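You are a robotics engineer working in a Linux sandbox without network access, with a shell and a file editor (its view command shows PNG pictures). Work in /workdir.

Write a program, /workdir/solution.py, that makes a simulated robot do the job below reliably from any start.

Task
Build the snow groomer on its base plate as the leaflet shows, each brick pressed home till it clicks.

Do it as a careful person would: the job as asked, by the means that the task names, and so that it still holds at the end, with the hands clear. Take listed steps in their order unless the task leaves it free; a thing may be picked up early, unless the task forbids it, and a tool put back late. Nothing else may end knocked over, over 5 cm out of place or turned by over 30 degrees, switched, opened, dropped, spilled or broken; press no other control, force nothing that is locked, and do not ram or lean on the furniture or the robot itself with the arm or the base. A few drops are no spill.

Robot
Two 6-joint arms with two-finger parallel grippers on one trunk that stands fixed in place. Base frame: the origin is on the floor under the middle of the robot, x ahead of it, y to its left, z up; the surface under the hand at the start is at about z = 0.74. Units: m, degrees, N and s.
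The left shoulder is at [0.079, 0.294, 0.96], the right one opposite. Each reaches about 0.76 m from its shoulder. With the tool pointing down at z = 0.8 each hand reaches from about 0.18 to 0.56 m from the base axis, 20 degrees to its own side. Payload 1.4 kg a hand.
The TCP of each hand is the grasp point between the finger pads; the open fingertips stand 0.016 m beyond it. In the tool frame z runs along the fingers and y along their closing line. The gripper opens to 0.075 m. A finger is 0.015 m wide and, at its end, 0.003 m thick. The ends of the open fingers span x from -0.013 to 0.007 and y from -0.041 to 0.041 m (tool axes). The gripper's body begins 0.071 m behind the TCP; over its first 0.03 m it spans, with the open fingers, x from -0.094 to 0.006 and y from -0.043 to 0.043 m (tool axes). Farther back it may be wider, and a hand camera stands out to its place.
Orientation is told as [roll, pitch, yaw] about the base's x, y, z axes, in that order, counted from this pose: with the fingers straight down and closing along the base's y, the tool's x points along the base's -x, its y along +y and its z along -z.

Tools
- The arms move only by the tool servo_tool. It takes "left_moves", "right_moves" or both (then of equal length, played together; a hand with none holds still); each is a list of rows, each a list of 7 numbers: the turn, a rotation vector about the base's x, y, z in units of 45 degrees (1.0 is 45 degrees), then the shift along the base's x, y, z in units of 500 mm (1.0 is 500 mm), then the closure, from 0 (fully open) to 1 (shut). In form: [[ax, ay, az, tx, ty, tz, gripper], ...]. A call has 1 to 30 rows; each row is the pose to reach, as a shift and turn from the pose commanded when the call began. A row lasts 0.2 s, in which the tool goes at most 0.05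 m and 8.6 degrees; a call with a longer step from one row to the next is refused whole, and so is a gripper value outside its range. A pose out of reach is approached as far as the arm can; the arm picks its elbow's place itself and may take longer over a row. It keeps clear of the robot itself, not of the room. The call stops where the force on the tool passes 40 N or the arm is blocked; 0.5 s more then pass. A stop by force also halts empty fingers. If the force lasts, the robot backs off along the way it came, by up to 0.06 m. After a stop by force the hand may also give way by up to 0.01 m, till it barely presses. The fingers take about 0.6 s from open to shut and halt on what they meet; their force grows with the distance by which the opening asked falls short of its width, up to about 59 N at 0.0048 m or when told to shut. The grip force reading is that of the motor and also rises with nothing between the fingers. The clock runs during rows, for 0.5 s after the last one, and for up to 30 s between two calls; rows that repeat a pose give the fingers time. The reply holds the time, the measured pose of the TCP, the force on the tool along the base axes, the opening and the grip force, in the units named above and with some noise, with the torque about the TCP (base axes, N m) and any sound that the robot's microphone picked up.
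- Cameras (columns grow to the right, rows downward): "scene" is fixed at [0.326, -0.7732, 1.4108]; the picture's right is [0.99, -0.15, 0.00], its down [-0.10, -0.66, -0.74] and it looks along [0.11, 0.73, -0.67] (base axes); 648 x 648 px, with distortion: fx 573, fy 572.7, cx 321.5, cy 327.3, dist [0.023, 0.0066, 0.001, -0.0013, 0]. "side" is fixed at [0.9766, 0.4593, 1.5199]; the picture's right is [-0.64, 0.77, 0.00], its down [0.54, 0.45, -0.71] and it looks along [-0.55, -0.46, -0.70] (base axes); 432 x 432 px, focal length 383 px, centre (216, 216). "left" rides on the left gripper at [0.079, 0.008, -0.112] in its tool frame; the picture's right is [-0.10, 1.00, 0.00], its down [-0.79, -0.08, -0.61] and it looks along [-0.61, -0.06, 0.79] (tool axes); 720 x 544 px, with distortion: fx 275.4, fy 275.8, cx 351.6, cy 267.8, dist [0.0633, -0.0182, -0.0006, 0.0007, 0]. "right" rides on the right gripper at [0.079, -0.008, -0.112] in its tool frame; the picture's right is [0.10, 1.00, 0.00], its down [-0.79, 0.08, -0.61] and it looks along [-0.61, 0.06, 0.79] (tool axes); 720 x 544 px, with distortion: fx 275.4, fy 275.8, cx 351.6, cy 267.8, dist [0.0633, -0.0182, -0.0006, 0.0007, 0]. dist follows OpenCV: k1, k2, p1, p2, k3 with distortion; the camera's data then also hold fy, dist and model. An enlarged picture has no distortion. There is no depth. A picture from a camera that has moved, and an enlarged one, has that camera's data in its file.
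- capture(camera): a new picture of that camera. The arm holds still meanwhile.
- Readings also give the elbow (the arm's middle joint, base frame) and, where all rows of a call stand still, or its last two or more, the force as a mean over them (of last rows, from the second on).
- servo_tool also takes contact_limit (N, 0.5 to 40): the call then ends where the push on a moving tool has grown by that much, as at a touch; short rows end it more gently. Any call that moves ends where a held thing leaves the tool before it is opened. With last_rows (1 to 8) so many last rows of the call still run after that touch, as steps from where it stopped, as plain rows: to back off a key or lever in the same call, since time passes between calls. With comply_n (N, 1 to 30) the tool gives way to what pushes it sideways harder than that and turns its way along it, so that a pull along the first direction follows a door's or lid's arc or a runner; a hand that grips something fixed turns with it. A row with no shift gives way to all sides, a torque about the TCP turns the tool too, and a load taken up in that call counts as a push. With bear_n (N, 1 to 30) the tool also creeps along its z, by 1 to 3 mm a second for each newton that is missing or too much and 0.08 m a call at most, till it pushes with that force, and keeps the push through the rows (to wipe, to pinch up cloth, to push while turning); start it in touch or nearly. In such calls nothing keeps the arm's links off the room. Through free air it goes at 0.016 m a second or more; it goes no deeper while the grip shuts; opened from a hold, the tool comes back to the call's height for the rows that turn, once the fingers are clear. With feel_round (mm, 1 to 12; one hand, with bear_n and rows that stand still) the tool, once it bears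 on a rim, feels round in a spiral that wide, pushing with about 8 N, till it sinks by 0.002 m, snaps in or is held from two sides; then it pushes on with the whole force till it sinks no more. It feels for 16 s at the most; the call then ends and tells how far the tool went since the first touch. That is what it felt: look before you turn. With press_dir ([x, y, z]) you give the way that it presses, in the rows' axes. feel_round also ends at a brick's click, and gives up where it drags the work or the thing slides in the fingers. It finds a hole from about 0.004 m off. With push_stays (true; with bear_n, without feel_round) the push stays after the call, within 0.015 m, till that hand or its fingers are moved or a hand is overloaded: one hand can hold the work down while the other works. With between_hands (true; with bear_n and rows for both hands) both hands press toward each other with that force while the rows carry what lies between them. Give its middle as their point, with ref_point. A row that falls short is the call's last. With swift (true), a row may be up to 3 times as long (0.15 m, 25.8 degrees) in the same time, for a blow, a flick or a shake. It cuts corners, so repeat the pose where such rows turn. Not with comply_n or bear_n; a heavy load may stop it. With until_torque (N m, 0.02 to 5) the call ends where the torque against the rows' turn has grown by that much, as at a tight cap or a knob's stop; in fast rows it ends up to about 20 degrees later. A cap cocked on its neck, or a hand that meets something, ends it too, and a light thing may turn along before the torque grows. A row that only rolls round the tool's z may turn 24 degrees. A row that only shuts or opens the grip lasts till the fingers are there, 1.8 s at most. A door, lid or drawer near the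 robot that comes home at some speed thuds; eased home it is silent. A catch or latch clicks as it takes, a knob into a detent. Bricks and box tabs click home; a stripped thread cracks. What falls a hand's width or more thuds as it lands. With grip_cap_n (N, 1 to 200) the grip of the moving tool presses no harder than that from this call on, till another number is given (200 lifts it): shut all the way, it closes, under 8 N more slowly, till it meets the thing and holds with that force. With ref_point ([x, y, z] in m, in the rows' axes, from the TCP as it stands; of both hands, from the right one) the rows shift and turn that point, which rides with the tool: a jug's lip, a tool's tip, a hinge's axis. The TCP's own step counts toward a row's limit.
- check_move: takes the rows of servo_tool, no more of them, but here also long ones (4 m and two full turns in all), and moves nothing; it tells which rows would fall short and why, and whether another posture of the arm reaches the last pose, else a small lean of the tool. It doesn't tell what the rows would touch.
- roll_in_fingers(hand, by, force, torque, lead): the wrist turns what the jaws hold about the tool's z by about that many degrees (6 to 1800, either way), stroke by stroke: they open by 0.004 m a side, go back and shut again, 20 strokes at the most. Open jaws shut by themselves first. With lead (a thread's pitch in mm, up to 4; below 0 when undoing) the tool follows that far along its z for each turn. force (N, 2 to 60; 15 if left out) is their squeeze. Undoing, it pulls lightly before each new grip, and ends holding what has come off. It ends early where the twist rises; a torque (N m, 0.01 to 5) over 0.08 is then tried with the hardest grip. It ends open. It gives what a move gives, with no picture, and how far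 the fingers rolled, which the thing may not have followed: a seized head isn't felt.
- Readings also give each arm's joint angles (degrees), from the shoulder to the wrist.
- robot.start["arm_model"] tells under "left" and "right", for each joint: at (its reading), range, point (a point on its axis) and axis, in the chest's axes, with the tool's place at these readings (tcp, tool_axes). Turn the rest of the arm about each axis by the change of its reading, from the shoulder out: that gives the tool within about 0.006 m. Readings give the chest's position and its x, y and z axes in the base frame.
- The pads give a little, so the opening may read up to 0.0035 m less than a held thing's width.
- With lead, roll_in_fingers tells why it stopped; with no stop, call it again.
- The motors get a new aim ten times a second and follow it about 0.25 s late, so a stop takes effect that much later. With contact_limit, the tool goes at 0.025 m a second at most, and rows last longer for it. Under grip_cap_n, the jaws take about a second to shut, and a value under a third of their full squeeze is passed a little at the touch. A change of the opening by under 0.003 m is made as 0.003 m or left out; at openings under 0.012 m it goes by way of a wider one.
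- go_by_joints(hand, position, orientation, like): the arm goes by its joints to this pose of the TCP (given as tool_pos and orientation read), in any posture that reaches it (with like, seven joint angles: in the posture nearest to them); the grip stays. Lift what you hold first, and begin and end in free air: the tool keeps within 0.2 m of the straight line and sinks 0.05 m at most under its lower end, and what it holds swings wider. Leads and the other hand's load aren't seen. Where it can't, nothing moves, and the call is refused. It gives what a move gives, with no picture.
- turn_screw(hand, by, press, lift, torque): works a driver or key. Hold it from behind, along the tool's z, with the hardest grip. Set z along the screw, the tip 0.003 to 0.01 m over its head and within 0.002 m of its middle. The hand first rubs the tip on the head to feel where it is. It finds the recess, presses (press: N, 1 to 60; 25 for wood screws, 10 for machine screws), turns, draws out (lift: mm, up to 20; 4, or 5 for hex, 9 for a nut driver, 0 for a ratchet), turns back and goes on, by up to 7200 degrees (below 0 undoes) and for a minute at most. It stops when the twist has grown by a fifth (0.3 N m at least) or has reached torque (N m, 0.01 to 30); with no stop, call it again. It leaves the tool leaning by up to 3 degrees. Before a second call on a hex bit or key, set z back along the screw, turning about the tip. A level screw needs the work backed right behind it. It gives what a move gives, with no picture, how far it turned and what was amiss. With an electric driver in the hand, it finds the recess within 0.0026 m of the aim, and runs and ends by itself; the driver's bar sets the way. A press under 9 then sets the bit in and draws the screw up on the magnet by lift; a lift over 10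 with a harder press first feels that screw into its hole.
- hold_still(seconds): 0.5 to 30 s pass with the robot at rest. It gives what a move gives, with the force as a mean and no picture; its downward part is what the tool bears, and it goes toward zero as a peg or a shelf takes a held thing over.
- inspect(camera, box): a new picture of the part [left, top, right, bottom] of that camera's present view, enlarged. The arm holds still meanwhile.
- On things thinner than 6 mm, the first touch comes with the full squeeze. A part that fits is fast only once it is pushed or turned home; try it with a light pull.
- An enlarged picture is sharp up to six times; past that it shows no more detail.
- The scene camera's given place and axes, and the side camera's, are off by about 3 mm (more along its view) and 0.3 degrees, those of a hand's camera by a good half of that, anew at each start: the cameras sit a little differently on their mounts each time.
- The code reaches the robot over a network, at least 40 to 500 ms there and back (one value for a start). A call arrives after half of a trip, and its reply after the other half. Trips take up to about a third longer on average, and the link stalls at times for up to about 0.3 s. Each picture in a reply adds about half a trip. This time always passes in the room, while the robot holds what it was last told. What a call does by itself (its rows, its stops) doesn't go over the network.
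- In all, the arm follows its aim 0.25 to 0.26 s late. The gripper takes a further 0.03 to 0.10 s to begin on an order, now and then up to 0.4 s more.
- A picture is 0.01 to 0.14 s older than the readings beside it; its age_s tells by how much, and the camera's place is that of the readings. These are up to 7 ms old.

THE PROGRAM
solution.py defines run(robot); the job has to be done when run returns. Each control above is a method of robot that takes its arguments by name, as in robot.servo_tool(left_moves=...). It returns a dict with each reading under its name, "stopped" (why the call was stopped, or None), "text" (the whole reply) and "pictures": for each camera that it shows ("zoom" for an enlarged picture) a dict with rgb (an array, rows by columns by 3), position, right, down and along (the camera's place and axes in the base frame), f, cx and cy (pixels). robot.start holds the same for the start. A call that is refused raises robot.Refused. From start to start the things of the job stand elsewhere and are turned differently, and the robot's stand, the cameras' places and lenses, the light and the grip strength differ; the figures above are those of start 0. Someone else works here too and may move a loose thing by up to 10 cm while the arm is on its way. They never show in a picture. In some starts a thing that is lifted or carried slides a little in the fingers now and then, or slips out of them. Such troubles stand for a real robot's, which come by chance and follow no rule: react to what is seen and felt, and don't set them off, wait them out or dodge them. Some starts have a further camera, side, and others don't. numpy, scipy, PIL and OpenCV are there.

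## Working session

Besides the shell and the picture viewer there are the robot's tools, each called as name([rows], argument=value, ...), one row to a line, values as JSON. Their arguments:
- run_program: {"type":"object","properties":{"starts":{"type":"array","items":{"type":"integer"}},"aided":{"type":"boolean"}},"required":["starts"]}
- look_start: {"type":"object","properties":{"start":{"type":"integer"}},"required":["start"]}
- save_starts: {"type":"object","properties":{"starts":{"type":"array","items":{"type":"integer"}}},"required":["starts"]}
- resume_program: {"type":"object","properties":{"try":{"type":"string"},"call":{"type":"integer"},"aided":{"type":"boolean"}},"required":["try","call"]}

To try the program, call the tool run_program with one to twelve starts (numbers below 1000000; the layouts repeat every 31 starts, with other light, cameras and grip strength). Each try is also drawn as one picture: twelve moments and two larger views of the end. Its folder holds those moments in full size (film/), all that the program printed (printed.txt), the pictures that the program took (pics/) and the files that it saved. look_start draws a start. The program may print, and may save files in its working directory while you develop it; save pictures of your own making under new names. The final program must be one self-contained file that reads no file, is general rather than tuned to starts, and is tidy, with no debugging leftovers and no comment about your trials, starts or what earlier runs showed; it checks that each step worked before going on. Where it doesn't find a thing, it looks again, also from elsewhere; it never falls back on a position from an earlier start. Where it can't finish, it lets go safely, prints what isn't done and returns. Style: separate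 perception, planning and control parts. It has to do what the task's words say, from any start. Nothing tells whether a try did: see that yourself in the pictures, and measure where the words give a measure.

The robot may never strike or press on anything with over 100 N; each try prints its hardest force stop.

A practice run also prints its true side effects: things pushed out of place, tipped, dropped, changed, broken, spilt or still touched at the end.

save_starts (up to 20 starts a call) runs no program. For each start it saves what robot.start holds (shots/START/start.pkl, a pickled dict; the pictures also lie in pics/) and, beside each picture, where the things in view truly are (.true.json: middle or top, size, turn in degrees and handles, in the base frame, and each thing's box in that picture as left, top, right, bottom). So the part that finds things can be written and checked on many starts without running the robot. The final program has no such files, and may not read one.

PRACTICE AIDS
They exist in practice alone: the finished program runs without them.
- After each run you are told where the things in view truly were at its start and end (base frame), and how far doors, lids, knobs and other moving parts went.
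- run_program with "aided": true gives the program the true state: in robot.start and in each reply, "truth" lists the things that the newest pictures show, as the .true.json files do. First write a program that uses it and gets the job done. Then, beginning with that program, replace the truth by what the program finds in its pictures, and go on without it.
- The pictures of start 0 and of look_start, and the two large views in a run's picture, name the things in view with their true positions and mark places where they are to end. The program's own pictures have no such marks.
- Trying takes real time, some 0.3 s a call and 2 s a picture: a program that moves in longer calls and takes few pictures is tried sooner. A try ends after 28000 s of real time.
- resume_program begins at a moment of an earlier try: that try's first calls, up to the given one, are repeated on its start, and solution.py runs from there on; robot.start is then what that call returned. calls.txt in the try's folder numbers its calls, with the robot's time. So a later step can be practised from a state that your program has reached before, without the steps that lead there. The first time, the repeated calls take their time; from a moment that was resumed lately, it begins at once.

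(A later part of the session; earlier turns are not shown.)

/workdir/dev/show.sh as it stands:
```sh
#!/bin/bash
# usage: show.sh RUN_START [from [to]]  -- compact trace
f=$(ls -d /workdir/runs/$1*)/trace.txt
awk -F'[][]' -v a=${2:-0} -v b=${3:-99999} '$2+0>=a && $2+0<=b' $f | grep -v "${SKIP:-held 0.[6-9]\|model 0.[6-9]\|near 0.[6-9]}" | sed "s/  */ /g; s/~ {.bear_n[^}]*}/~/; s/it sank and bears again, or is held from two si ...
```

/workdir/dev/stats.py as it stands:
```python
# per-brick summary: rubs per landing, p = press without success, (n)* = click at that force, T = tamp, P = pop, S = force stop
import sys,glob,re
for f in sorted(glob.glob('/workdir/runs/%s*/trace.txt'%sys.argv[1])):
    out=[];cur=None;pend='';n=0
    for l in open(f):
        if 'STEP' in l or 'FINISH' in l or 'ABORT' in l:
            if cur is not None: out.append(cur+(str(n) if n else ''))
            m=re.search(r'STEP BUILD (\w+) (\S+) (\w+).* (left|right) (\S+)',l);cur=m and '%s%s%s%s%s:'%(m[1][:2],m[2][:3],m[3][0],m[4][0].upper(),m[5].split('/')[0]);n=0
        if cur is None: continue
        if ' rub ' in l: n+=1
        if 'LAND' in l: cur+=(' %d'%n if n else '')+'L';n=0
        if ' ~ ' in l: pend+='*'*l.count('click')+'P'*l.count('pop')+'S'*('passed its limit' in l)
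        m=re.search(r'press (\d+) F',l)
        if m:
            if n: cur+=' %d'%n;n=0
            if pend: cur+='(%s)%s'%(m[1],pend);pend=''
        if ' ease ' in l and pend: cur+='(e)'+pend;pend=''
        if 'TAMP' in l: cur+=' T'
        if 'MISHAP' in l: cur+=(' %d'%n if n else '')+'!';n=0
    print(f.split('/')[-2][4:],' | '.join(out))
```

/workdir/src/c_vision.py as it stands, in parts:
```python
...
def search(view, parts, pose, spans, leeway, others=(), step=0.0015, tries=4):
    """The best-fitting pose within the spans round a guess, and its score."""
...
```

run_program(starts=[180,181,182,183,184,185,186,187])

```text
start 180: the program ran to its end; ended at 1073 s after 575 calls; force stops 0; side effects: none; picture: runs/043_start180/film.png
truly, at the start (base frame, m): light blue base plate middle [0.536, -0.107, 0.745], turned 162.0 degrees; yellow two-by-four sloped brick middle [0.558, -0.26, 0.752], turned -43.0 degrees; grey two-by-four brick middle [0.347, 0.359, 0.752], turned 82.0 degrees; black two-by-two sloped brick middle [0.644, -0.408, 0.752], turned 7.0 degrees; black two-by-two sloped brick middle [0.561, -0.336, 0.752], turned 180.0 degrees; black two-by-four brick middle [0.481, -0.487, 0.752], turned 136.0 degrees; black two-by-four brick middle [0.367, 0.204, 0.752], turned 149.0 degrees; red two-by-six brick middle [0.545, 0.102, 0.752], turned -159.0 degrees; yellow one-by-two brick middle [0.457, 0.214, 0.752], turned -122.0 degrees; yellow one-by-two brick middle [0.39, -0.099, 0.752], turned 76.0 degrees; red two-by-six brick middle [0.352, -0.232, 0.752], turned -141.0 degrees; white two-by-four brick middle [0.393, 0.084, 0.752], turned -145.0 degrees; red two-by-four sloped brick middle [0.51, -0.565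, 0.752], turned -92.0 degrees; red two-by-four building plate middle [0.407, -0.37, 0.745], turned 142.0 degrees; orange round brick middle [0.37, 0.279, 0.752], turned -108.0 degrees; grey round brick middle [0.636, 0.151, 0.752], turned 91.0 degrees
truly, at the end (base frame, m): light blue base plate middle [0.446, -0.083, 0.745], turned 135.0 degrees; yellow two-by-four sloped brick middle [0.502, -0.14, 0.758], turned -45.0 degrees; grey two-by-four brick middle [0.389, -0.027, 0.758], turned 45.0 degrees; black two-by-two sloped brick middle [0.491, -0.083, 0.758], turned -45.0 degrees; black two-by-two sloped brick middle [0.446, -0.129, 0.758], turned -45.0 degrees; black two-by-four brick middle [0.412, -0.095, 0.758], turned 135.0 degrees; black two-by-four brick middle [0.457, -0.05, 0.758], turned 135.0 degrees; red two-by-six brick middle [0.423, -0.061, 0.777], turned -135.0 degrees; yellow one-by-two brick middle [0.485, -0.078, 0.777], turned 45.0 degrees; yellow one-by-two brick middle [0.44, -0.123, 0.777], turned 45.0 degrees; red two-by-six brick middle [0.446, -0.084, 0.777], turned -135.0 degrees; white two-by-four brick middle [0.446, -0.084, 0.797], turned -135.0 degrees; red two-by-four sloped brick middle [0.423, -0.061, 0.797], turned 135.0 degrees; red two-by-four building plate middle [0.446, -0.084, 0.809], turned -135.0 degrees; orange round brick middle [0.446, -0.083, 0.822], turned -135.0 degrees; grey round brick middle [0.412, -0.084, 0.816], turned 46.0 degrees

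start 181: the program ran to its end; ended at 1048 s after 677 calls; force stops 0; side effects: none; picture: runs/043_start181/film.png
truly, at the start (base frame, m): light blue base plate middle [0.444, -0.087, 0.745], turned -5.0 degrees; yellow two-by-four sloped brick middle [0.485, -0.546, 0.752], turned 26.0 degrees; grey two-by-four brick middle [0.54, 0.107, 0.752], turned 24.0 degrees; black two-by-two sloped brick middle [0.527, -0.26, 0.752], turned 154.0 degrees; black two-by-two sloped brick middle [0.415, -0.491, 0.752], turned -1.0 degrees; black two-by-four brick middle [0.603, -0.223, 0.752], turned -6.0 degrees; black two-by-four brick middle [0.67, -0.085, 0.752], turned 12.0 degrees; red two-by-six brick middle [0.675, 0.273, 0.752], turned 52.0 degrees; yellow one-by-two brick middle [0.399, 0.226, 0.752], turned 62.0 degrees; yellow one-by-two brick middle [0.487, 0.018, 0.752], turned 148.0 degrees; red two-by-six brick middle [0.491, -0.424, 0.752], turned 53.0 degrees; white two-by-four brick middle [0.422, 0.095, 0.752], turned -103.0 degrees; red two-by-four sloped brick middle [0.397, -0.219, 0.752], turned 124.0 degrees; red two-by-four building plate middle [0.585, -0.45, 0.745], turned 168.0 degrees; orange round brick middle [0.596, 0.014, 0.752], turned -31.0 degrees; grey round brick middle [0.356, 0.048, 0.752], turned -148.0 degrees
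truly, at the end (base frame, m): light blue base plate middle [0.422, -0.093, 0.745], turned -4.0 degrees; yellow two-by-four sloped brick middle [0.343, -0.087, 0.758], turned 176.0 degrees; grey two-by-four brick middle [0.502, -0.099, 0.758], turned 86.0 degrees; black two-by-two sloped brick middle [0.393, -0.058, 0.758], turned 176.0 degrees; black two-by-two sloped brick middle [0.388, -0.122, 0.758], turned 176.0 degrees; black two-by-four brick middle [0.441, -0.062, 0.758], turned -4.0 degrees; black two-by-four brick middle [0.436, -0.126, 0.758], turned -4.0 degrees; red two-by-six brick middle [0.454, -0.095, 0.777], turned 86.0 degrees; yellow one-by-two brick middle [0.396, -0.123, 0.777], turned 86.0 degrees; yellow one-by-two brick middle [0.401, -0.059, 0.777], turned 86.0 degrees; red two-by-six brick middle [0.422, -0.093, 0.777], turned 86.0 degrees; white two-by-four brick middle [0.422, -0.093, 0.796], turned -94.0 degrees; red two-by-four sloped brick middle [0.454, -0.095, 0.797], turned -4.0 degrees; red two-by-four building plate middle [0.422, -0.093, 0.809], turned -94.0 degrees; orange round brick middle [0.422, -0.093, 0.822], turned 175.0 degrees; grey round brick middle [0.448, -0.071, 0.816], turned -150.0 degrees
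the orange round brick isn't where it was

start 182: the program ran to its end; ended at 1469 s after 838 calls; force stops 2, the hardest at 42 N; side effects: none; picture: runs/043_start182/film.png
truly, at the start (base frame, m): light blue base plate middle [0.623, -0.004, 0.745], turned 94.0 degrees; yellow two-by-four sloped brick middle [0.59, -0.513, 0.752], turned 39.0 degrees; grey two-by-four brick middle [0.406, 0.404, 0.752], turned -116.0 degrees; black two-by-two sloped brick middle [0.36, -0.232, 0.752], turned -82.0 degrees; black two-by-two sloped brick middle [0.462, -0.047, 0.752], turned 73.0 degrees; black two-by-four brick middle [0.738, -0.427, 0.752], turned 139.0 degrees; black two-by-four brick middle [0.454, 0.077, 0.752], turned -180.0 degrees; red two-by-six brick middle [0.633, 0.167, 0.752], turned 154.0 degrees; yellow one-by-two brick middle [0.383, 0.171, 0.752], turned 29.0 degrees; yellow one-by-two brick middle [0.418, 0.026, 0.752], turned 134.0 degrees; red two-by-six brick middle [0.463, -0.203, 0.752], turned -20.0 degrees; white two-by-four brick middle [0.577, 0.268, 0.752], turned -3.0 degrees; red two-by-four sloped brick middle [0.504, -0.118, 0.752], turned -36.0 degrees; red two-by-four building plate middle [0.486, -0.32, 0.745], turned -74.0 degrees; orange round brick middle [0.433, 0.223, 0.752], turned 1.0 degrees; grey round brick middle [0.522, 0.336, 0.752], turned -18.0 degrees
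truly, at the end (base frame, m): light blue base plate middle [0.478, -0.136, 0.745], turned 87.0 degrees; yellow two-by-four sloped brick middle [0.482, -0.056, 0.758], turned 87.0 degrees; grey two-by-four brick middle [0.475, -0.216, 0.758], turned 177.0 degrees; black two-by-two sloped brick middle [0.512, -0.105, 0.758], turned 87.0 degrees; black two-by-two sloped brick middle [0.448, -0.102, 0.758], turned 87.0 degrees; black two-by-four brick middle [0.446, -0.15, 0.758], turned 87.0 degrees; black two-by-four brick middle [0.51, -0.153, 0.758], turned -93.0 degrees; red two-by-six brick middle [0.477, -0.168, 0.777], turned -3.0 degrees; yellow one-by-two brick middle [0.447, -0.11, 0.777], turned 177.0 degrees; yellow one-by-two brick middle [0.512, -0.113, 0.777], turned 178.0 degrees; red two-by-six brick middle [0.478, -0.136, 0.777], turned -3.0 degrees; white two-by-four brick middle [0.478, -0.136, 0.796], turned -3.0 degrees; red two-by-four sloped brick middle [0.477, -0.168, 0.796], turned -93.0 degrees; red two-by-four building plate middle [0.478, -0.136, 0.809], turned -3.0 degrees; orange round brick middle [0.478, -0.136, 0.822], turned 178.0 degrees; grey round brick middle [0.501, -0.161, 0.816], turned 36.0 degrees
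the right hand touched something on its way down

start 183: the program ran to its end; ended at 1250 s after 705 calls; force stops 0; side effects: none; picture: runs/043_start183/film.png
truly, at the start (base frame, m): light blue base plate middle [0.6, -0.056, 0.745], turned -92.0 degrees; yellow two-by-four sloped brick middle [0.423, -0.279, 0.752], turned 8.0 degrees; grey two-by-four brick middle [0.595, 0.093, 0.752], turned 29.0 degrees; black two-by-two sloped brick middle [0.4, -0.141, 0.752], turned -3.0 degrees; black two-by-two sloped brick middle [0.466, -0.396, 0.752], turned -144.0 degrees; black two-by-four brick middle [0.569, -0.222, 0.752], turned 119.0 degrees; black two-by-four brick middle [0.631, 0.389, 0.752], turned 44.0 degrees; red two-by-six brick middle [0.69, 0.179, 0.752], turned -22.0 degrees; yellow one-by-two brick middle [0.566, 0.195, 0.752], turned -90.0 degrees; yellow one-by-two brick middle [0.493, 0.008, 0.752], turned -24.0 degrees; red two-by-six brick middle [0.421, 0.12, 0.752], turned -67.0 degrees; white two-by-four brick middle [0.471, 0.498, 0.752], turned -48.0 degrees; red two-by-four sloped brick middle [0.494, -0.175, 0.752], turned 172.0 degrees; red two-by-four building plate middle [0.663, -0.277, 0.745], turned -135.0 degrees; orange round brick middle [0.437, 0.382, 0.752], turned 123.0 degrees; grey round brick middle [0.534, 0.257, 0.752], turned 75.0 degrees
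truly, at the end (base frame, m): light blue base plate middle [0.418, -0.096, 0.745], turned -77.0 degrees; yellow two-by-four sloped brick middle [0.4, -0.017, 0.758], turned 103.0 degrees; grey two-by-four brick middle [0.436, -0.174, 0.758], turned -167.0 degrees; black two-by-two sloped brick middle [0.442, -0.057, 0.758], turned 103.0 degrees; black two-by-two sloped brick middle [0.38, -0.071, 0.758], turned 103.0 degrees; black two-by-four brick middle [0.453, -0.104, 0.758], turned -77.0 degrees; black two-by-four brick middle [0.39, -0.118, 0.758], turned -77.0 degrees; red two-by-six brick middle [0.425, -0.127, 0.777], turned -167.0 degrees; yellow one-by-two brick middle [0.381, -0.079, 0.777], turned -167.0 degrees; yellow one-by-two brick middle [0.444, -0.065, 0.777], turned -167.0 degrees; red two-by-six brick middle [0.418, -0.096, 0.777], turned 13.0 degrees; white two-by-four brick middle [0.418, -0.096, 0.797], turned -167.0 degrees; red two-by-four sloped brick middle [0.425, -0.127, 0.797], turned -77.0 degrees; red two-by-four building plate middle [0.418, -0.096, 0.809], turned 13.0 degrees; orange round brick middle [0.418, -0.096, 0.822], turned 13.0 degrees; grey round brick middle [0.446, -0.114, 0.816], turned 179.0 degrees

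start 184: the program ran to its end; ended at 1452 s after 809 calls; force stops 1, the hardest at 40 N; side effects: none; picture: runs/043_start184/film.png
truly, at the start (base frame, m): light blue base plate middle [0.625, -0.04, 0.745], turned -151.0 degrees; yellow two-by-four sloped brick middle [0.702, -0.386, 0.752], turned 24.0 degrees; grey two-by-four brick middle [0.521, 0.111, 0.752], turned -169.0 degrees; black two-by-two sloped brick middle [0.469, -0.468, 0.752], turned -17.0 degrees; black two-by-two sloped brick middle [0.501, -0.314, 0.752], turned -89.0 degrees; black two-by-four brick middle [0.604, -0.533, 0.752], turned 58.0 degrees; black two-by-four brick middle [0.478, 0.232, 0.752], turned -92.0 degrees; red two-by-six brick middle [0.58, 0.424, 0.752], turned 119.0 degrees; yellow one-by-two brick middle [0.753, 0.262, 0.752], turned -12.0 degrees; yellow one-by-two brick middle [0.425, 0.211, 0.752], turned -33.0 degrees; red two-by-six brick middle [0.547, -0.219, 0.752], turned 180.0 degrees; white two-by-four brick middle [0.43, -0.015, 0.752], turned -150.0 degrees; red two-by-four sloped brick middle [0.433, -0.09, 0.752], turned 92.0 degrees; red two-by-four building plate middle [0.727, -0.241, 0.745], turned 114.0 degrees; orange round brick middle [0.674, 0.171, 0.752], turned -82.0 degrees; grey round brick middle [0.461, 0.156, 0.752], turned -63.0 degrees
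truly, at the end (base frame, m): light blue base plate middle [0.47, -0.157, 0.745], turned -90.0 degrees; yellow two-by-four sloped brick middle [0.47, -0.077, 0.758], turned 90.0 degrees; grey two-by-four brick middle [0.469, -0.237, 0.758], turned 0.0 degrees; black two-by-two sloped brick middle [0.438, -0.124, 0.758], turned 90.0 degrees; black two-by-two sloped brick middle [0.502, -0.125, 0.758], turned 90.0 degrees; black two-by-four brick middle [0.502, -0.173, 0.758], turned -90.0 degrees; black two-by-four brick middle [0.438, -0.172, 0.758], turned 90.0 degrees; red two-by-six brick middle [0.47, -0.188, 0.777], turned 0.0 degrees; yellow one-by-two brick middle [0.438, -0.132, 0.777], turned 180.0 degrees; yellow one-by-two brick middle [0.502, -0.133, 0.777], turned 180.0 degrees; red two-by-six brick middle [0.47, -0.156, 0.777], turned 0.0 degrees; white two-by-four brick middle [0.47, -0.156, 0.797], turned 180.0 degrees; red two-by-four sloped brick middle [0.47, -0.188, 0.797], turned -90.0 degrees; red two-by-four building plate middle [0.47, -0.156, 0.809], turned 0.0 degrees; orange round brick middle [0.47, -0.156, 0.822], turned 89.0 degrees; grey round brick middle [0.494, -0.18, 0.816], turned 27.0 degrees
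the grey 2x4 brick isn't where it was

start 185: the program ran to its end; ended at 1324 s after 697 calls; force stops 0; side effects: none; picture: runs/043_start185/film.png
truly, at the start (base frame, m): light blue base plate middle [0.573, -0.227, 0.745], turned 32.0 degrees; yellow two-by-four sloped brick middle [0.453, -0.459, 0.752], turned -166.0 degrees; grey two-by-four brick middle [0.533, 0.276, 0.752], turned -160.0 degrees; black two-by-two sloped brick middle [0.408, -0.297, 0.752], turned 11.0 degrees; black two-by-two sloped brick middle [0.424, -0.111, 0.752], turned 15.0 degrees; black two-by-four brick middle [0.382, -0.432, 0.752], turned -110.0 degrees; black two-by-four brick middle [0.491, -0.02, 0.752], turned -137.0 degrees; red two-by-six brick middle [0.576, 0.178, 0.752], turned 121.0 degrees; yellow one-by-two brick middle [0.505, 0.064, 0.752], turned -88.0 degrees; yellow one-by-two brick middle [0.544, 0.386, 0.752], turned -161.0 degrees; red two-by-six brick middle [0.626, -0.451, 0.752], turned -73.0 degrees; white two-by-four brick middle [0.588, 0.011, 0.752], turned 159.0 degrees; red two-by-four sloped brick middle [0.54, -0.509, 0.752], turned 21.0 degrees; red two-by-four building plate middle [0.633, -0.072, 0.745], turned -75.0 degrees; orange round brick middle [0.429, 0.25, 0.752], turned 136.0 degrees; grey round brick middle [0.482, 0.173, 0.752], turned 150.0 degrees
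truly, at the end (base frame, m): light blue base plate middle [0.516, -0.273, 0.745], turned 103.0 degrees; yellow two-by-four sloped brick middle [0.535, -0.351, 0.758], turned -77.0 degrees; grey two-by-four brick middle [0.498, -0.195, 0.758], turned 13.0 degrees; black two-by-two sloped brick middle [0.555, -0.297, 0.758], turned -77.0 degrees; black two-by-two sloped brick middle [0.492, -0.311, 0.758], turned -77.0 degrees; black two-by-four brick middle [0.482, -0.264, 0.758], turned -77.0 degrees; black two-by-four brick middle [0.544, -0.25, 0.758], turned -77.0 degrees; red two-by-six brick middle [0.516, -0.273, 0.777], turned 13.0 degrees; yellow one-by-two brick middle [0.491, -0.303, 0.777], turned -167.0 degrees; yellow one-by-two brick middle [0.553, -0.289, 0.777], turned 13.0 degrees; red two-by-six brick middle [0.509, -0.242, 0.777], turned -167.0 degrees; white two-by-four brick middle [0.516, -0.273, 0.797], turned 13.0 degrees; red two-by-four sloped brick middle [0.509, -0.242, 0.797], turned 103.0 degrees; red two-by-four building plate middle [0.516, -0.273, 0.809], turned -167.0 degrees; orange round brick middle [0.516, -0.273, 0.822], turned -167.0 degrees; grey round brick middle [0.487, -0.255, 0.816], turned 72.0 degrees

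start 186: the program ran to its end; ended at 1857 s after 1088 calls; force stops 27, the hardest at 46 N; side effects: groomer is still touched; picture: runs/043_start186/film.png
truly, at the start (base frame, m): light blue base plate middle [0.548, -0.017, 0.745], turned -160.0 degrees; yellow two-by-four sloped brick middle [0.418, -0.206, 0.752], turned -99.0 degrees; grey two-by-four brick middle [0.662, 0.224, 0.752], turned -75.0 degrees; black two-by-two sloped brick middle [0.595, -0.186, 0.752], turned 104.0 degrees; black two-by-two sloped brick middle [0.329, -0.179, 0.752], turned -136.0 degrees; black two-by-four brick middle [0.372, -0.014, 0.752], turned 128.0 degrees; black two-by-four brick middle [0.42, 0.339, 0.752], turned -141.0 degrees; red two-by-six brick middle [0.565, 0.374, 0.752], turned 102.0 degrees; yellow one-by-two brick middle [0.467, 0.149, 0.752], turned 80.0 degrees; yellow one-by-two brick middle [0.336, 0.224, 0.752], turned 127.0 degrees; red two-by-six brick middle [0.392, -0.409, 0.752], turned -18.0 degrees; white two-by-four brick middle [0.395, 0.426, 0.752], turned -97.0 degrees; red two-by-four sloped brick middle [0.383, -0.266, 0.752], turned 92.0 degrees; red two-by-four building plate middle [0.3, -0.263, 0.745], turned 109.0 degrees; orange round brick middle [0.399, 0.185, 0.752], turned 67.0 degrees; grey round brick middle [0.479, 0.46, 0.752], turned -79.0 degrees
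truly, at the end (base frame, m): light blue base plate middle [0.412, 0.017, 0.745], turned -145.0 degrees; yellow two-by-four sloped brick middle [0.478, 0.063, 0.758], turned 35.0 degrees; grey two-by-four brick middle [0.347, -0.029, 0.758], turned 125.0 degrees; black two-by-two sloped brick middle [0.42, 0.061, 0.758], turned 35.0 degrees; black two-by-two sloped brick middle [0.457, 0.009, 0.758], turned 35.0 degrees; black two-by-four brick middle [0.381, 0.034, 0.758], turned -145.0 degrees; black two-by-four brick middle [0.418, -0.018, 0.758], turned 35.0 degrees; red two-by-six brick middle [0.386, -0.002, 0.777], turned -55.0 degrees; yellow one-by-two brick middle [0.414, 0.057, 0.777], turned 125.0 degrees; yellow one-by-two brick middle [0.287, -0.393, 0.977], turned 65.0 degrees; red two-by-six brick middle [0.412, 0.017, 0.777], turned 125.0 degrees; white two-by-four brick middle [0.412, 0.017, 0.796], turned 125.0 degrees; red two-by-four sloped brick middle [0.386, -0.002, 0.796], turned -145.0 degrees; red two-by-four building plate middle [0.412, 0.017, 0.809], turned 125.0 degrees; orange round brick middle [0.412, 0.017, 0.822], turned 125.0 degrees; grey round brick middle [0.407, -0.016, 0.816], turned -24.0 degrees
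the black 2x2 slope isn't where it was
not done: 2 of the bricks on the plate didn't click

start 187: the program ran to its end; ended at 1470 s after 804 calls; force stops 0; side effects: none; picture: runs/043_start187/film.png
truly, at the start (base frame, m): light blue base plate middle [0.447, -0.015, 0.745], turned 5.0 degrees; yellow two-by-four sloped brick middle [0.556, -0.213, 0.752], turned -1.0 degrees; grey two-by-four brick middle [0.538, 0.189, 0.752], turned -146.0 degrees; black two-by-two sloped brick middle [0.408, -0.467, 0.752], turned 164.0 degrees; black two-by-two sloped brick middle [0.386, -0.274, 0.752], turned -128.0 degrees; black two-by-four brick middle [0.623, -0.385, 0.752], turned -131.0 degrees; black two-by-four brick middle [0.433, 0.214, 0.752], turned -95.0 degrees; red two-by-six brick middle [0.493, 0.464, 0.752], turned -130.0 degrees; yellow one-by-two brick middle [0.533, -0.123, 0.752], turned -160.0 degrees; yellow one-by-two brick middle [0.729, 0.257, 0.752], turned -78.0 degrees; red two-by-six brick middle [0.409, -0.197, 0.752], turned -153.0 degrees; white two-by-four brick middle [0.615, 0.097, 0.752], turned 60.0 degrees; red two-by-four sloped brick middle [0.655, -0.147, 0.752], turned -23.0 degrees; red two-by-four building plate middle [0.623, -0.509, 0.745], turned 99.0 degrees; orange round brick middle [0.514, 0.095, 0.752], turned 9.0 degrees; grey round brick middle [0.374, 0.092, 0.752], turned 125.0 degrees
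truly, at the end (base frame, m): light blue base plate middle [0.444, 0.081, 0.745], turned 15.0 degrees; yellow two-by-four sloped brick middle [0.367, 0.06, 0.758], turned -165.0 degrees; grey two-by-four brick middle [0.521, 0.102, 0.758], turned 106.0 degrees; black two-by-two sloped brick middle [0.422, 0.042, 0.758], turned -164.0 degrees; black two-by-two sloped brick middle [0.405, 0.103, 0.758], turned -165.0 degrees; black two-by-four brick middle [0.468, 0.054, 0.758], turned 15.0 degrees; black two-by-four brick middle [0.451, 0.116, 0.758], turned 15.0 degrees; red two-by-six brick middle [0.444, 0.081, 0.777], turned 105.0 degrees; yellow one-by-two brick middle [0.412, 0.105, 0.777], turned 106.0 degrees; yellow one-by-two brick middle [0.429, 0.044, 0.777], turned -75.0 degrees; red two-by-six brick middle [0.475, 0.089, 0.777], turned 105.0 degrees; white two-by-four brick middle [0.444, 0.081, 0.797], turned -75.0 degrees; red two-by-four sloped brick middle [0.475, 0.089, 0.797], turned 15.0 degrees; red two-by-four building plate middle [0.444, 0.081, 0.809], turned -75.0 degrees; orange round brick middle [0.444, 0.081, 0.822], turned -75.0 degrees; grey round brick middle [0.461, 0.11, 0.816], turned 97.0 degrees
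the black 2x4 brick isn't where it was
```

```bash
cd /workdir; grep -h "FINISH" runs/043_*/trace.txt | cut -c1-40; python3 dev/stats.py 043_start18[246]; n=$(grep -n "BUILD yellow 1x2" runs/043_start186/trace.txt); echo "$n"
```

```text
[575] FINISH built 15 home 15 t=1073 pla
[677] FINISH built 15 home 15 t=1048 pla
[838] FINISH built 15 home 15 t=1469 pla
[705] FINISH built 15 home 15 t=1250 pla
[809] FINISH built 15 home 15 t=1451 pla
[697] FINISH built 15 home 16 t=1324 pla
[1088] FINISH built 15 home 13 t=1857 pl
[804] FINISH built 15 home 15 t=1470 pla
start182 gr2x4bR0:L(30)* | ye2x4sR0:L 2(18)* | bl2x2sR0:L(18)* | bl2x2sR0:L 2(18)* | bl2x4bR20:! | bl2x4bR20:L 1(30)* | bl2x4bR0:L(18)* | ye1x2bR10:L 2 2(99)*P(12)*P T(e)* | ye1x2bR0:L(18)* | re2x6bR0:L 1(99)S(18)P T(18)*(46)S T(18)* | re2x6bR0:L 1(30)* | wh2x4bR0:L(18)* | re2x4pR0:L 1(18)* | re2x4sR0:L 1(30)* | grroubR0:L 2(18)* | orroubR0:L(36)*
start184 gr2x4bR-10:L 2(36)* | ye2x4sR0:L 2(99)* | bl2x2sR0:L 2(18)* | bl2x2sR0:L 1(18)* | bl2x4bR0:L 2(30)* | bl2x4bR-10:L(18)* | ye1x2bR0:L 1(18)* | ye1x2bR0:L 1(18)* | re2x6bR0:L 1(18)* | re2x6bR0:L 1(30)* | wh2x4bR0:L(30)* | re2x4pR0:L 2(30)* | re2x4sR0:L 1(30)* | grroubR0:L 1(18)* | orroubR0:L 1(18)S*
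start186 gr2x4bL0:L 9L 6(30)* | ye2x4sL0:L(30)* | bl2x2sR10:L 1(18)* | bl2x2sR10:L 1(18)* | bl2x4bL0:L 2 2(30)* | bl2x4bL0:L 4(30)* | ye1x2bL0:L(18)* | ye1x2bL0:L 1(18)* | re2x6bR0:L(18)* | re2x6bL0:L T(46)S T(46)S T(46)S T(46)S T(46)S | wh2x4bL0:L(18)* | re2x4pR0:L 2(30)* | re2x4sR20:L 1(30)* | grroubL0:L(18)* | orroubL0:L(30)* T(46)S T(46)S T(46)S T(46)S T(46)S T(46)S T(46)S T(46)S T(46)S T(46)S T(46)S T(46)S T(46)S T(46)S T(46)S T(46)S T(46)S T(46)S T(18)P(46)S T(46)S T(46)S T(46)S
330:[443] STEP BUILD yellow 1x2 brick left 0/32 cost 0.0 from [0.336 0.227] to [ 0.024 -0.032] t=682
348:[465] STEP BUILD yellow 1x2 brick left 0/32 cost 0.0 from [0.466 0.152] to [0.024 0.032] t=714
```

```bash
cd /workdir; dev/show.sh 043_start186 530 600 | head -48; echo ...; dev/show.sh 043_start186 1015 1090 | grep -v "press 30\|press 36\|passed its" | head -50; grep TAMP runs/043_start186/trace.txt | tail -23 | cut -c1-60 | tr '\n' ';'
```

```text
[539] straddled -0.9 -0.1 1.3 F 1.5 0.8 0.3
[540] shut 24.0 0.1 -0.0 -1.0 -0.0 0.1 -0.0
[546] Ew -4.0 1.9 35.9 -0.4 0.7 0.7 off 4.49 s 0.82 0.75 F 2.9 -3.4 0.2
[548] E 1.7 0.1 30.4 0.0 0.6 0.2 off 1.74 s 0.82 0.74 F -2.0 1.5 0.0
[550] E 1.6 -3.8 8.1 0.1 0.1 -0.3 off 4.45 s 0.82 0.74 F -0.4 0.4 1.1
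[552] E -1.3 -3.4 4.7 -0.3 0.0 -0.4 off 4.01 s 0.82 0.74 F 2.8 -3.3 -0.7
[554] E -0.1 -0.0 5.3 -0.1 -0.1 -0.2 off 0.29 s 0.82 0.73 F -3.5 1.4 -1.0
[554] LAND -0.1 -0.0 5.3 T2.0
[555] n 0.1 0.0 -2.9 -> -1.1 -0.2 3.1 lead 0.9 1.0 1.0 F 0.9
[556] Et 0.2 0.2 3.7 0.0 -0.3 -0.0 off 0.23 s 0.82 0.74 F 0.9 -1.8 0.9
[557] press 18 F -1.2 1.3 16.3 T 0.04 0.02 -0.02
[558] press 30 F -0.6 0.4 27.7 T 0.14 0.02 0.0
[559] press 18 F -1.7 0.2 19.0 T 0.1 0.0 0.0
[560] Et -0.1 -0.1 -0.2 -0.2 -0.4 0.1 off 0.17 s 0.82 0.73 F -1.7 0.2 19.0
[561] press 36 F 1.7 -1.9 31.4 T 0.15 0.1 0.01
[562] press 99 F -0.8 -0.8 35.3 T 0.13 0.04 0.05
[563] press 99 F 1.5 -3.2 33.4 T 0.02 0.13 -0.03
[564] press 99 F 2.2 -4.3 35.7 T 0.11 -0.05 -0.04
[565] press 99 F 1.4 -2.9 33.4 T -0.01 -0.14 -0.02
[566] press 99 F 2.6 -3.1 33.2 T 0.0 0.1 0.0
[567] press 18 F 2.1 -2.7 21.9 T -0.1 0.06 0.04
[569] Et 0.0 -0.0 -0.1 0.0 0.3 -0.0 off 0.04 s 0.76 0.75 F 2.1 -2.7 21.9
[569] RELEASE full F 2.1 -2.7 21.9
[570] press 12 F -2.0 0.6 11.0 T -0.16 -0.09 0.01
[574] DONE short 1 q [45. 55. 55. 70. 90. -8.]
[574] TAMP left [-39. -0. 66.] -10/14t
[580] press 18 F -2.7 0.2 20.6 T -0.07 0.14 -0.02
[581] press 30 F -1.9 -0.7 26.5 T -0.01 0.08 0.05
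[582] press 36 F 0.8 -2.8 34.6 T -0.03 0.2 0.0
[583] ~ {} the force on the tool passed its limit at 44 N (the readings are from after the stop)
[583] press 46 F -1.5 1.4 8.4 T -0.01 0.0 -0.01
[584] ease F -1.7 2.5 5.4 T -0.01 0.0 -0.02
[586] short 1
[586] TAMP left [-23. -0. 66.] -10/14t
[592] press 18 F 0.0 -1.7 19.9 T -0.03 0.14 0.02
[593] press 30 F -0.7 -2.6 27.0 T 0.01 0.09 0.03
[594] press 36 F -0.5 -0.9 31.7 T -0.03 0.07 0.0
[595] ~ {} the force on the tool passed its limit at 44 N (the readings are from after the stop)
[595] press 46 F -1.0 0.0 10.4 T 0.01 0.05 0.0
[596] ease F -1.7 2.8 2.5 T 0.02 -0.05 0.01
[598] short 1
[598] TAMP left [-41. 0. 66.] -10/14t
...
[1017] press 46 F -2.0 0.1 13.2 T -0.02 0.05 0.02
[1018] ease F 2.4 -2.8 3.2 T 0.03 0.07 0.05
[1020] short 1
[1022] TAMP right [ 24. -40. 66.] 10/0t
[1028] press 18 F -2.8 -2.5 13.2 T 0.01 0.02 -0.03
[1031] press 46 F -3.5 -3.4 9.8 T 0.03 -0.03 0.01
[1032] ease F -4.0 -3.6 2.9 T 0.02 -0.03 -0.01
[1033] ~ {} heard: pop
[1034] short 2
[1035] TAMP left [72. 0. 47.] 10/14t
[1043] press 18 F 1.4 -0.1 21.0 T 0.1 0.06 0.03
[1046] press 46 F -1.8 2.5 14.6 T 0.08 0.05 -0.01
[1047] ease F 2.9 -0.9 3.4 T 0.07 0.04 -0.01
[1049] short 2
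[1049] TAMP left [71. 0. 47.] -10/14t
[1055] press 18 F 3.8 -0.2 19.4 T 0.06 0.0 -0.01
[1058] press 46 F -2.8 1.0 9.5 T -0.05 -0.09 0.02
[1059] ease F -3.3 1.0 0.6 T -0.01 0.01 0.02
[1061] short 2
[1061] TAMP left [-87. -0. 47.] -10/14t
[1068] press 18 F -0.3 -2.4 16.6 T -0.03 0.15 0.0
[1071] press 46 F -0.2 0.2 10.0 T 0.06 0.04 0.03
[1072] ease F -1.5 -1.2 4.9 T 0.0 0.0 0.0
[1074] short 2
[1074] TAMP left [-71. -0. 47.] -10/14t
[1080] press 18 F -2.1 -0.4 20.7 T -0.01 0.13 0.01
[1083] press 46 F -1.1 0.9 10.2 T 0.04 -0.04 0.02
[1084] ease F -2.1 1.8 3.3 T -0.02 -0.01 -0.05
[1086] short 2
[1088] FINISH built 15 home 13 t=1857 plate 413.7 14.2 740.4 0.0 0.0 35.1
[1088] END cpu 338 MB 533
[624] TAMP right [-32. -41.  66.] -10/14t;[797] TAMP left [ -7.  -0. 111.] -10/14t;[810] TAMP left [  9.  -0. 111.] -10/14t;[822] TAMP left [ -8.   0. 111.] 10/14t;[836] TAMP right [  0.   9. 111.] -10/14t;[849] TAMP left [ -0.  -8. 111.] 10/14t;[862] TAMP right [-24. -24. 103.] 0/0t;[877] TAMP left [-23. -24. 104.] -10/0t;[892] TAMP right [-24.   7.  85.] -10/0t;[905] TAMP right [-24.   8.  84.] 0/0t;[919] TAMP left [ -0. -24.  92.] 10/14t;[932] TAMP right [ 0. 24. 92.] 10/14t;[945] TAMP right [-32.  40.  66.] 10/14t;[959] TAMP left [-8. 40. 65.] 0/0t;[972] TAMP left [ 8. 40. 65.] 0/0t;[983] TAMP left [24. 40. 65.] 0/0t;[996] TAMP left [24. 40. 66.] 10/0t;[1007] TAMP left [ 24. -40.  65.] 0/0t;[1022] TAMP right [ 24. -40.  66.] 10/0t;[1035] TAMP left [72.  0. 47.] 10/14t;[1049] TAMP left [71.  0. 47.] -10/14t;[1061] TAMP left [-87.  -0.  47.] -10/14t;[1074] TAMP left [-71.  -0.  47.] -10/14t;
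```

```bash
cd /workdir; ls runs/043_start186/film | tail -5; dev/show.sh 043_start186 1020 1035; python3 - <<'E'
import cv2,glob
im=cv2.imread('/workdir/runs/043_start186/film.png');print(im.shape)
cv2.imwrite('/tmp/m.png',im[600:,:])
E
```

```text
07_827s.png
08_1021s.png
09_1262s.png
10_1558s.png
11_1857s.png
[1020] short 1
[1022] TAMP right [ 24. -40. 66.] 10/0t
[1028] press 18 F -2.8 -2.5 13.2 T 0.01 0.02 -0.03
[1029] press 30 F -0.9 -2.0 28.6 T 0.01 -0.07 -0.01
[1030] press 36 F -1.4 -0.5 33.4 T 0.03 -0.07 0.01
[1031] ~ {} the force on the tool passed its limit at 44 N (the readings are from after the stop)
[1031] press 46 F -3.5 -3.4 9.8 T 0.03 -0.03 0.01
[1032] ease F -4.0 -3.6 2.9 T 0.02 -0.03 -0.01
[1033] ~ {} heard: pop
[1034] short 2
[1035] TAMP left [72. 0. 47.] 10/14t
(1000, 1280, 3)
```

View /tmp/m.png

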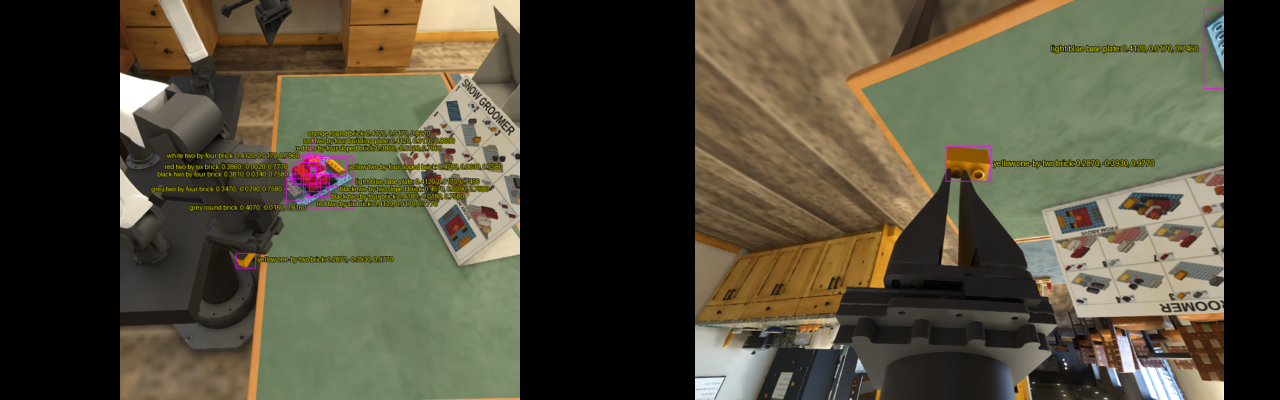

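```bash
cd /workdir; cat > /tmp/h4.py <<'E'
import glob,re,collections
c=collections.Counter()
for f in sorted(glob.glob('runs/04[23]_*/trace.txt')):
    seq=None
    for l in open(f):
        if 'LAND' in l or 'rub aim' in l or 'RELEASE' in l:
            if seq and seq!=['E'] : c[' '.join(seq).lstrip('E ')]+=1
            seq=[] if 'RELEASE' not in l else None
        if seq is None: continue
        m=re.search(r'press (\d+) F',l)
        if m: seq.append(m[1])
        elif ' ease ' in l: seq.append('ease')
        elif re.search(r'\] +Ew?t ',l): seq.append('E')
        elif 'heard' in l: seq.append('<'+l.split('heard:')[1].strip()+'>')
for k,v in c.most_common(): print(v,k)
E
python3 /tmp/h4.py; grep -n "heard\|STEP\|DONE" runs/043_start185/trace.txt | grep -B3 -A1 "short -1" | head -8 | cut -c1-110; grep -n "def finger_pose" -A12 src/g_grasps.py
```

```text
113 18 <click> 30
95 <click> 18
12 18 30 <click> 18 E
8 18 30 18 E <click> 36
7 18 30 18 E ease E
3 18 30 18 E 36 <click> 99
1 18 30 18 E <click, pop> 36
1 18 <click, pop, click> 30
1 18 30 18 E 36 99 <click, pop> 99
1 18 30 18 E 36 99 99 99 99 99 <pop> 18 E
1 <click, pop> 18 <click> 30
1 18 30 18 E 36 99 99 <click> 99
1 
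1 18 30 18 E 36 99 99 99 99 99 18 E
1 18 30 18 E 36 99 99 99 <click> 99
1 18 <click, pop> 30 <click> 18 E
57:[114] STEP BUILD yellow 2x4 slope right 0/64 cost 0.9 from [ 0.456 -0.459] to [0.08 0.  ] t=248
72:[136]       ~ {}  heard: click
76:[138]       ~ {}  heard: click
78:[140]    DONE short -1 q [  -0.   50.   72.   59.   90. -104.]
79:[140] STEP BUILD black 2x2 slope right 0/32 cost 0.2 from [ 0.422 -0.11 ] to [ 0.032 -0.032] t=289
99:[162]       ~ {}  heard: click
103:[165]    DONE short -1 q [-6. 46. 80. 56. 92. 71.]
104:[165] STEP BUILD black 2x2 slope right 0/32 cost 0.2 from [ 0.408 -0.297] to [0.032 0.032] t=332
32:def finger_pose(tilt, low, top):
33-    """The tool with its lowest corner at `low` and the part of its pads below `top` centred on the origin."""
34-    rotation = tool_rotation(0, np.radians(tilt))
35-    pad = PAD @ rotation.T
36-    z = low - pad[:, 2].min()
37-    return frame((-pad[pad[:, 2] + z <= top, 0].mean(), 0, z), rotation)
38-
39-
40-def make_grasp(heading, place, tilt, low, top, width, spare, cost, pressing, touch, skew=0):
41-    centre, fingers = upright(0, 0, 0, heading) @ frame((*place, 0)), finger_pose(tilt, low, top)
42-    opening = min(OPEN, width / np.cos(skew) + 0.02 * abs(np.tan(skew)) + spare)
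43-    pressing += 0.5 * (tilt / 10) ** 2 + 3 * (abs(tilt) > 20) if abs(tilt) <= 30 else np.inf
44-    return Grasp(centre @ fingers, centre @ upright(0, 0, 0, skew) @ fingers, width, opening,
```

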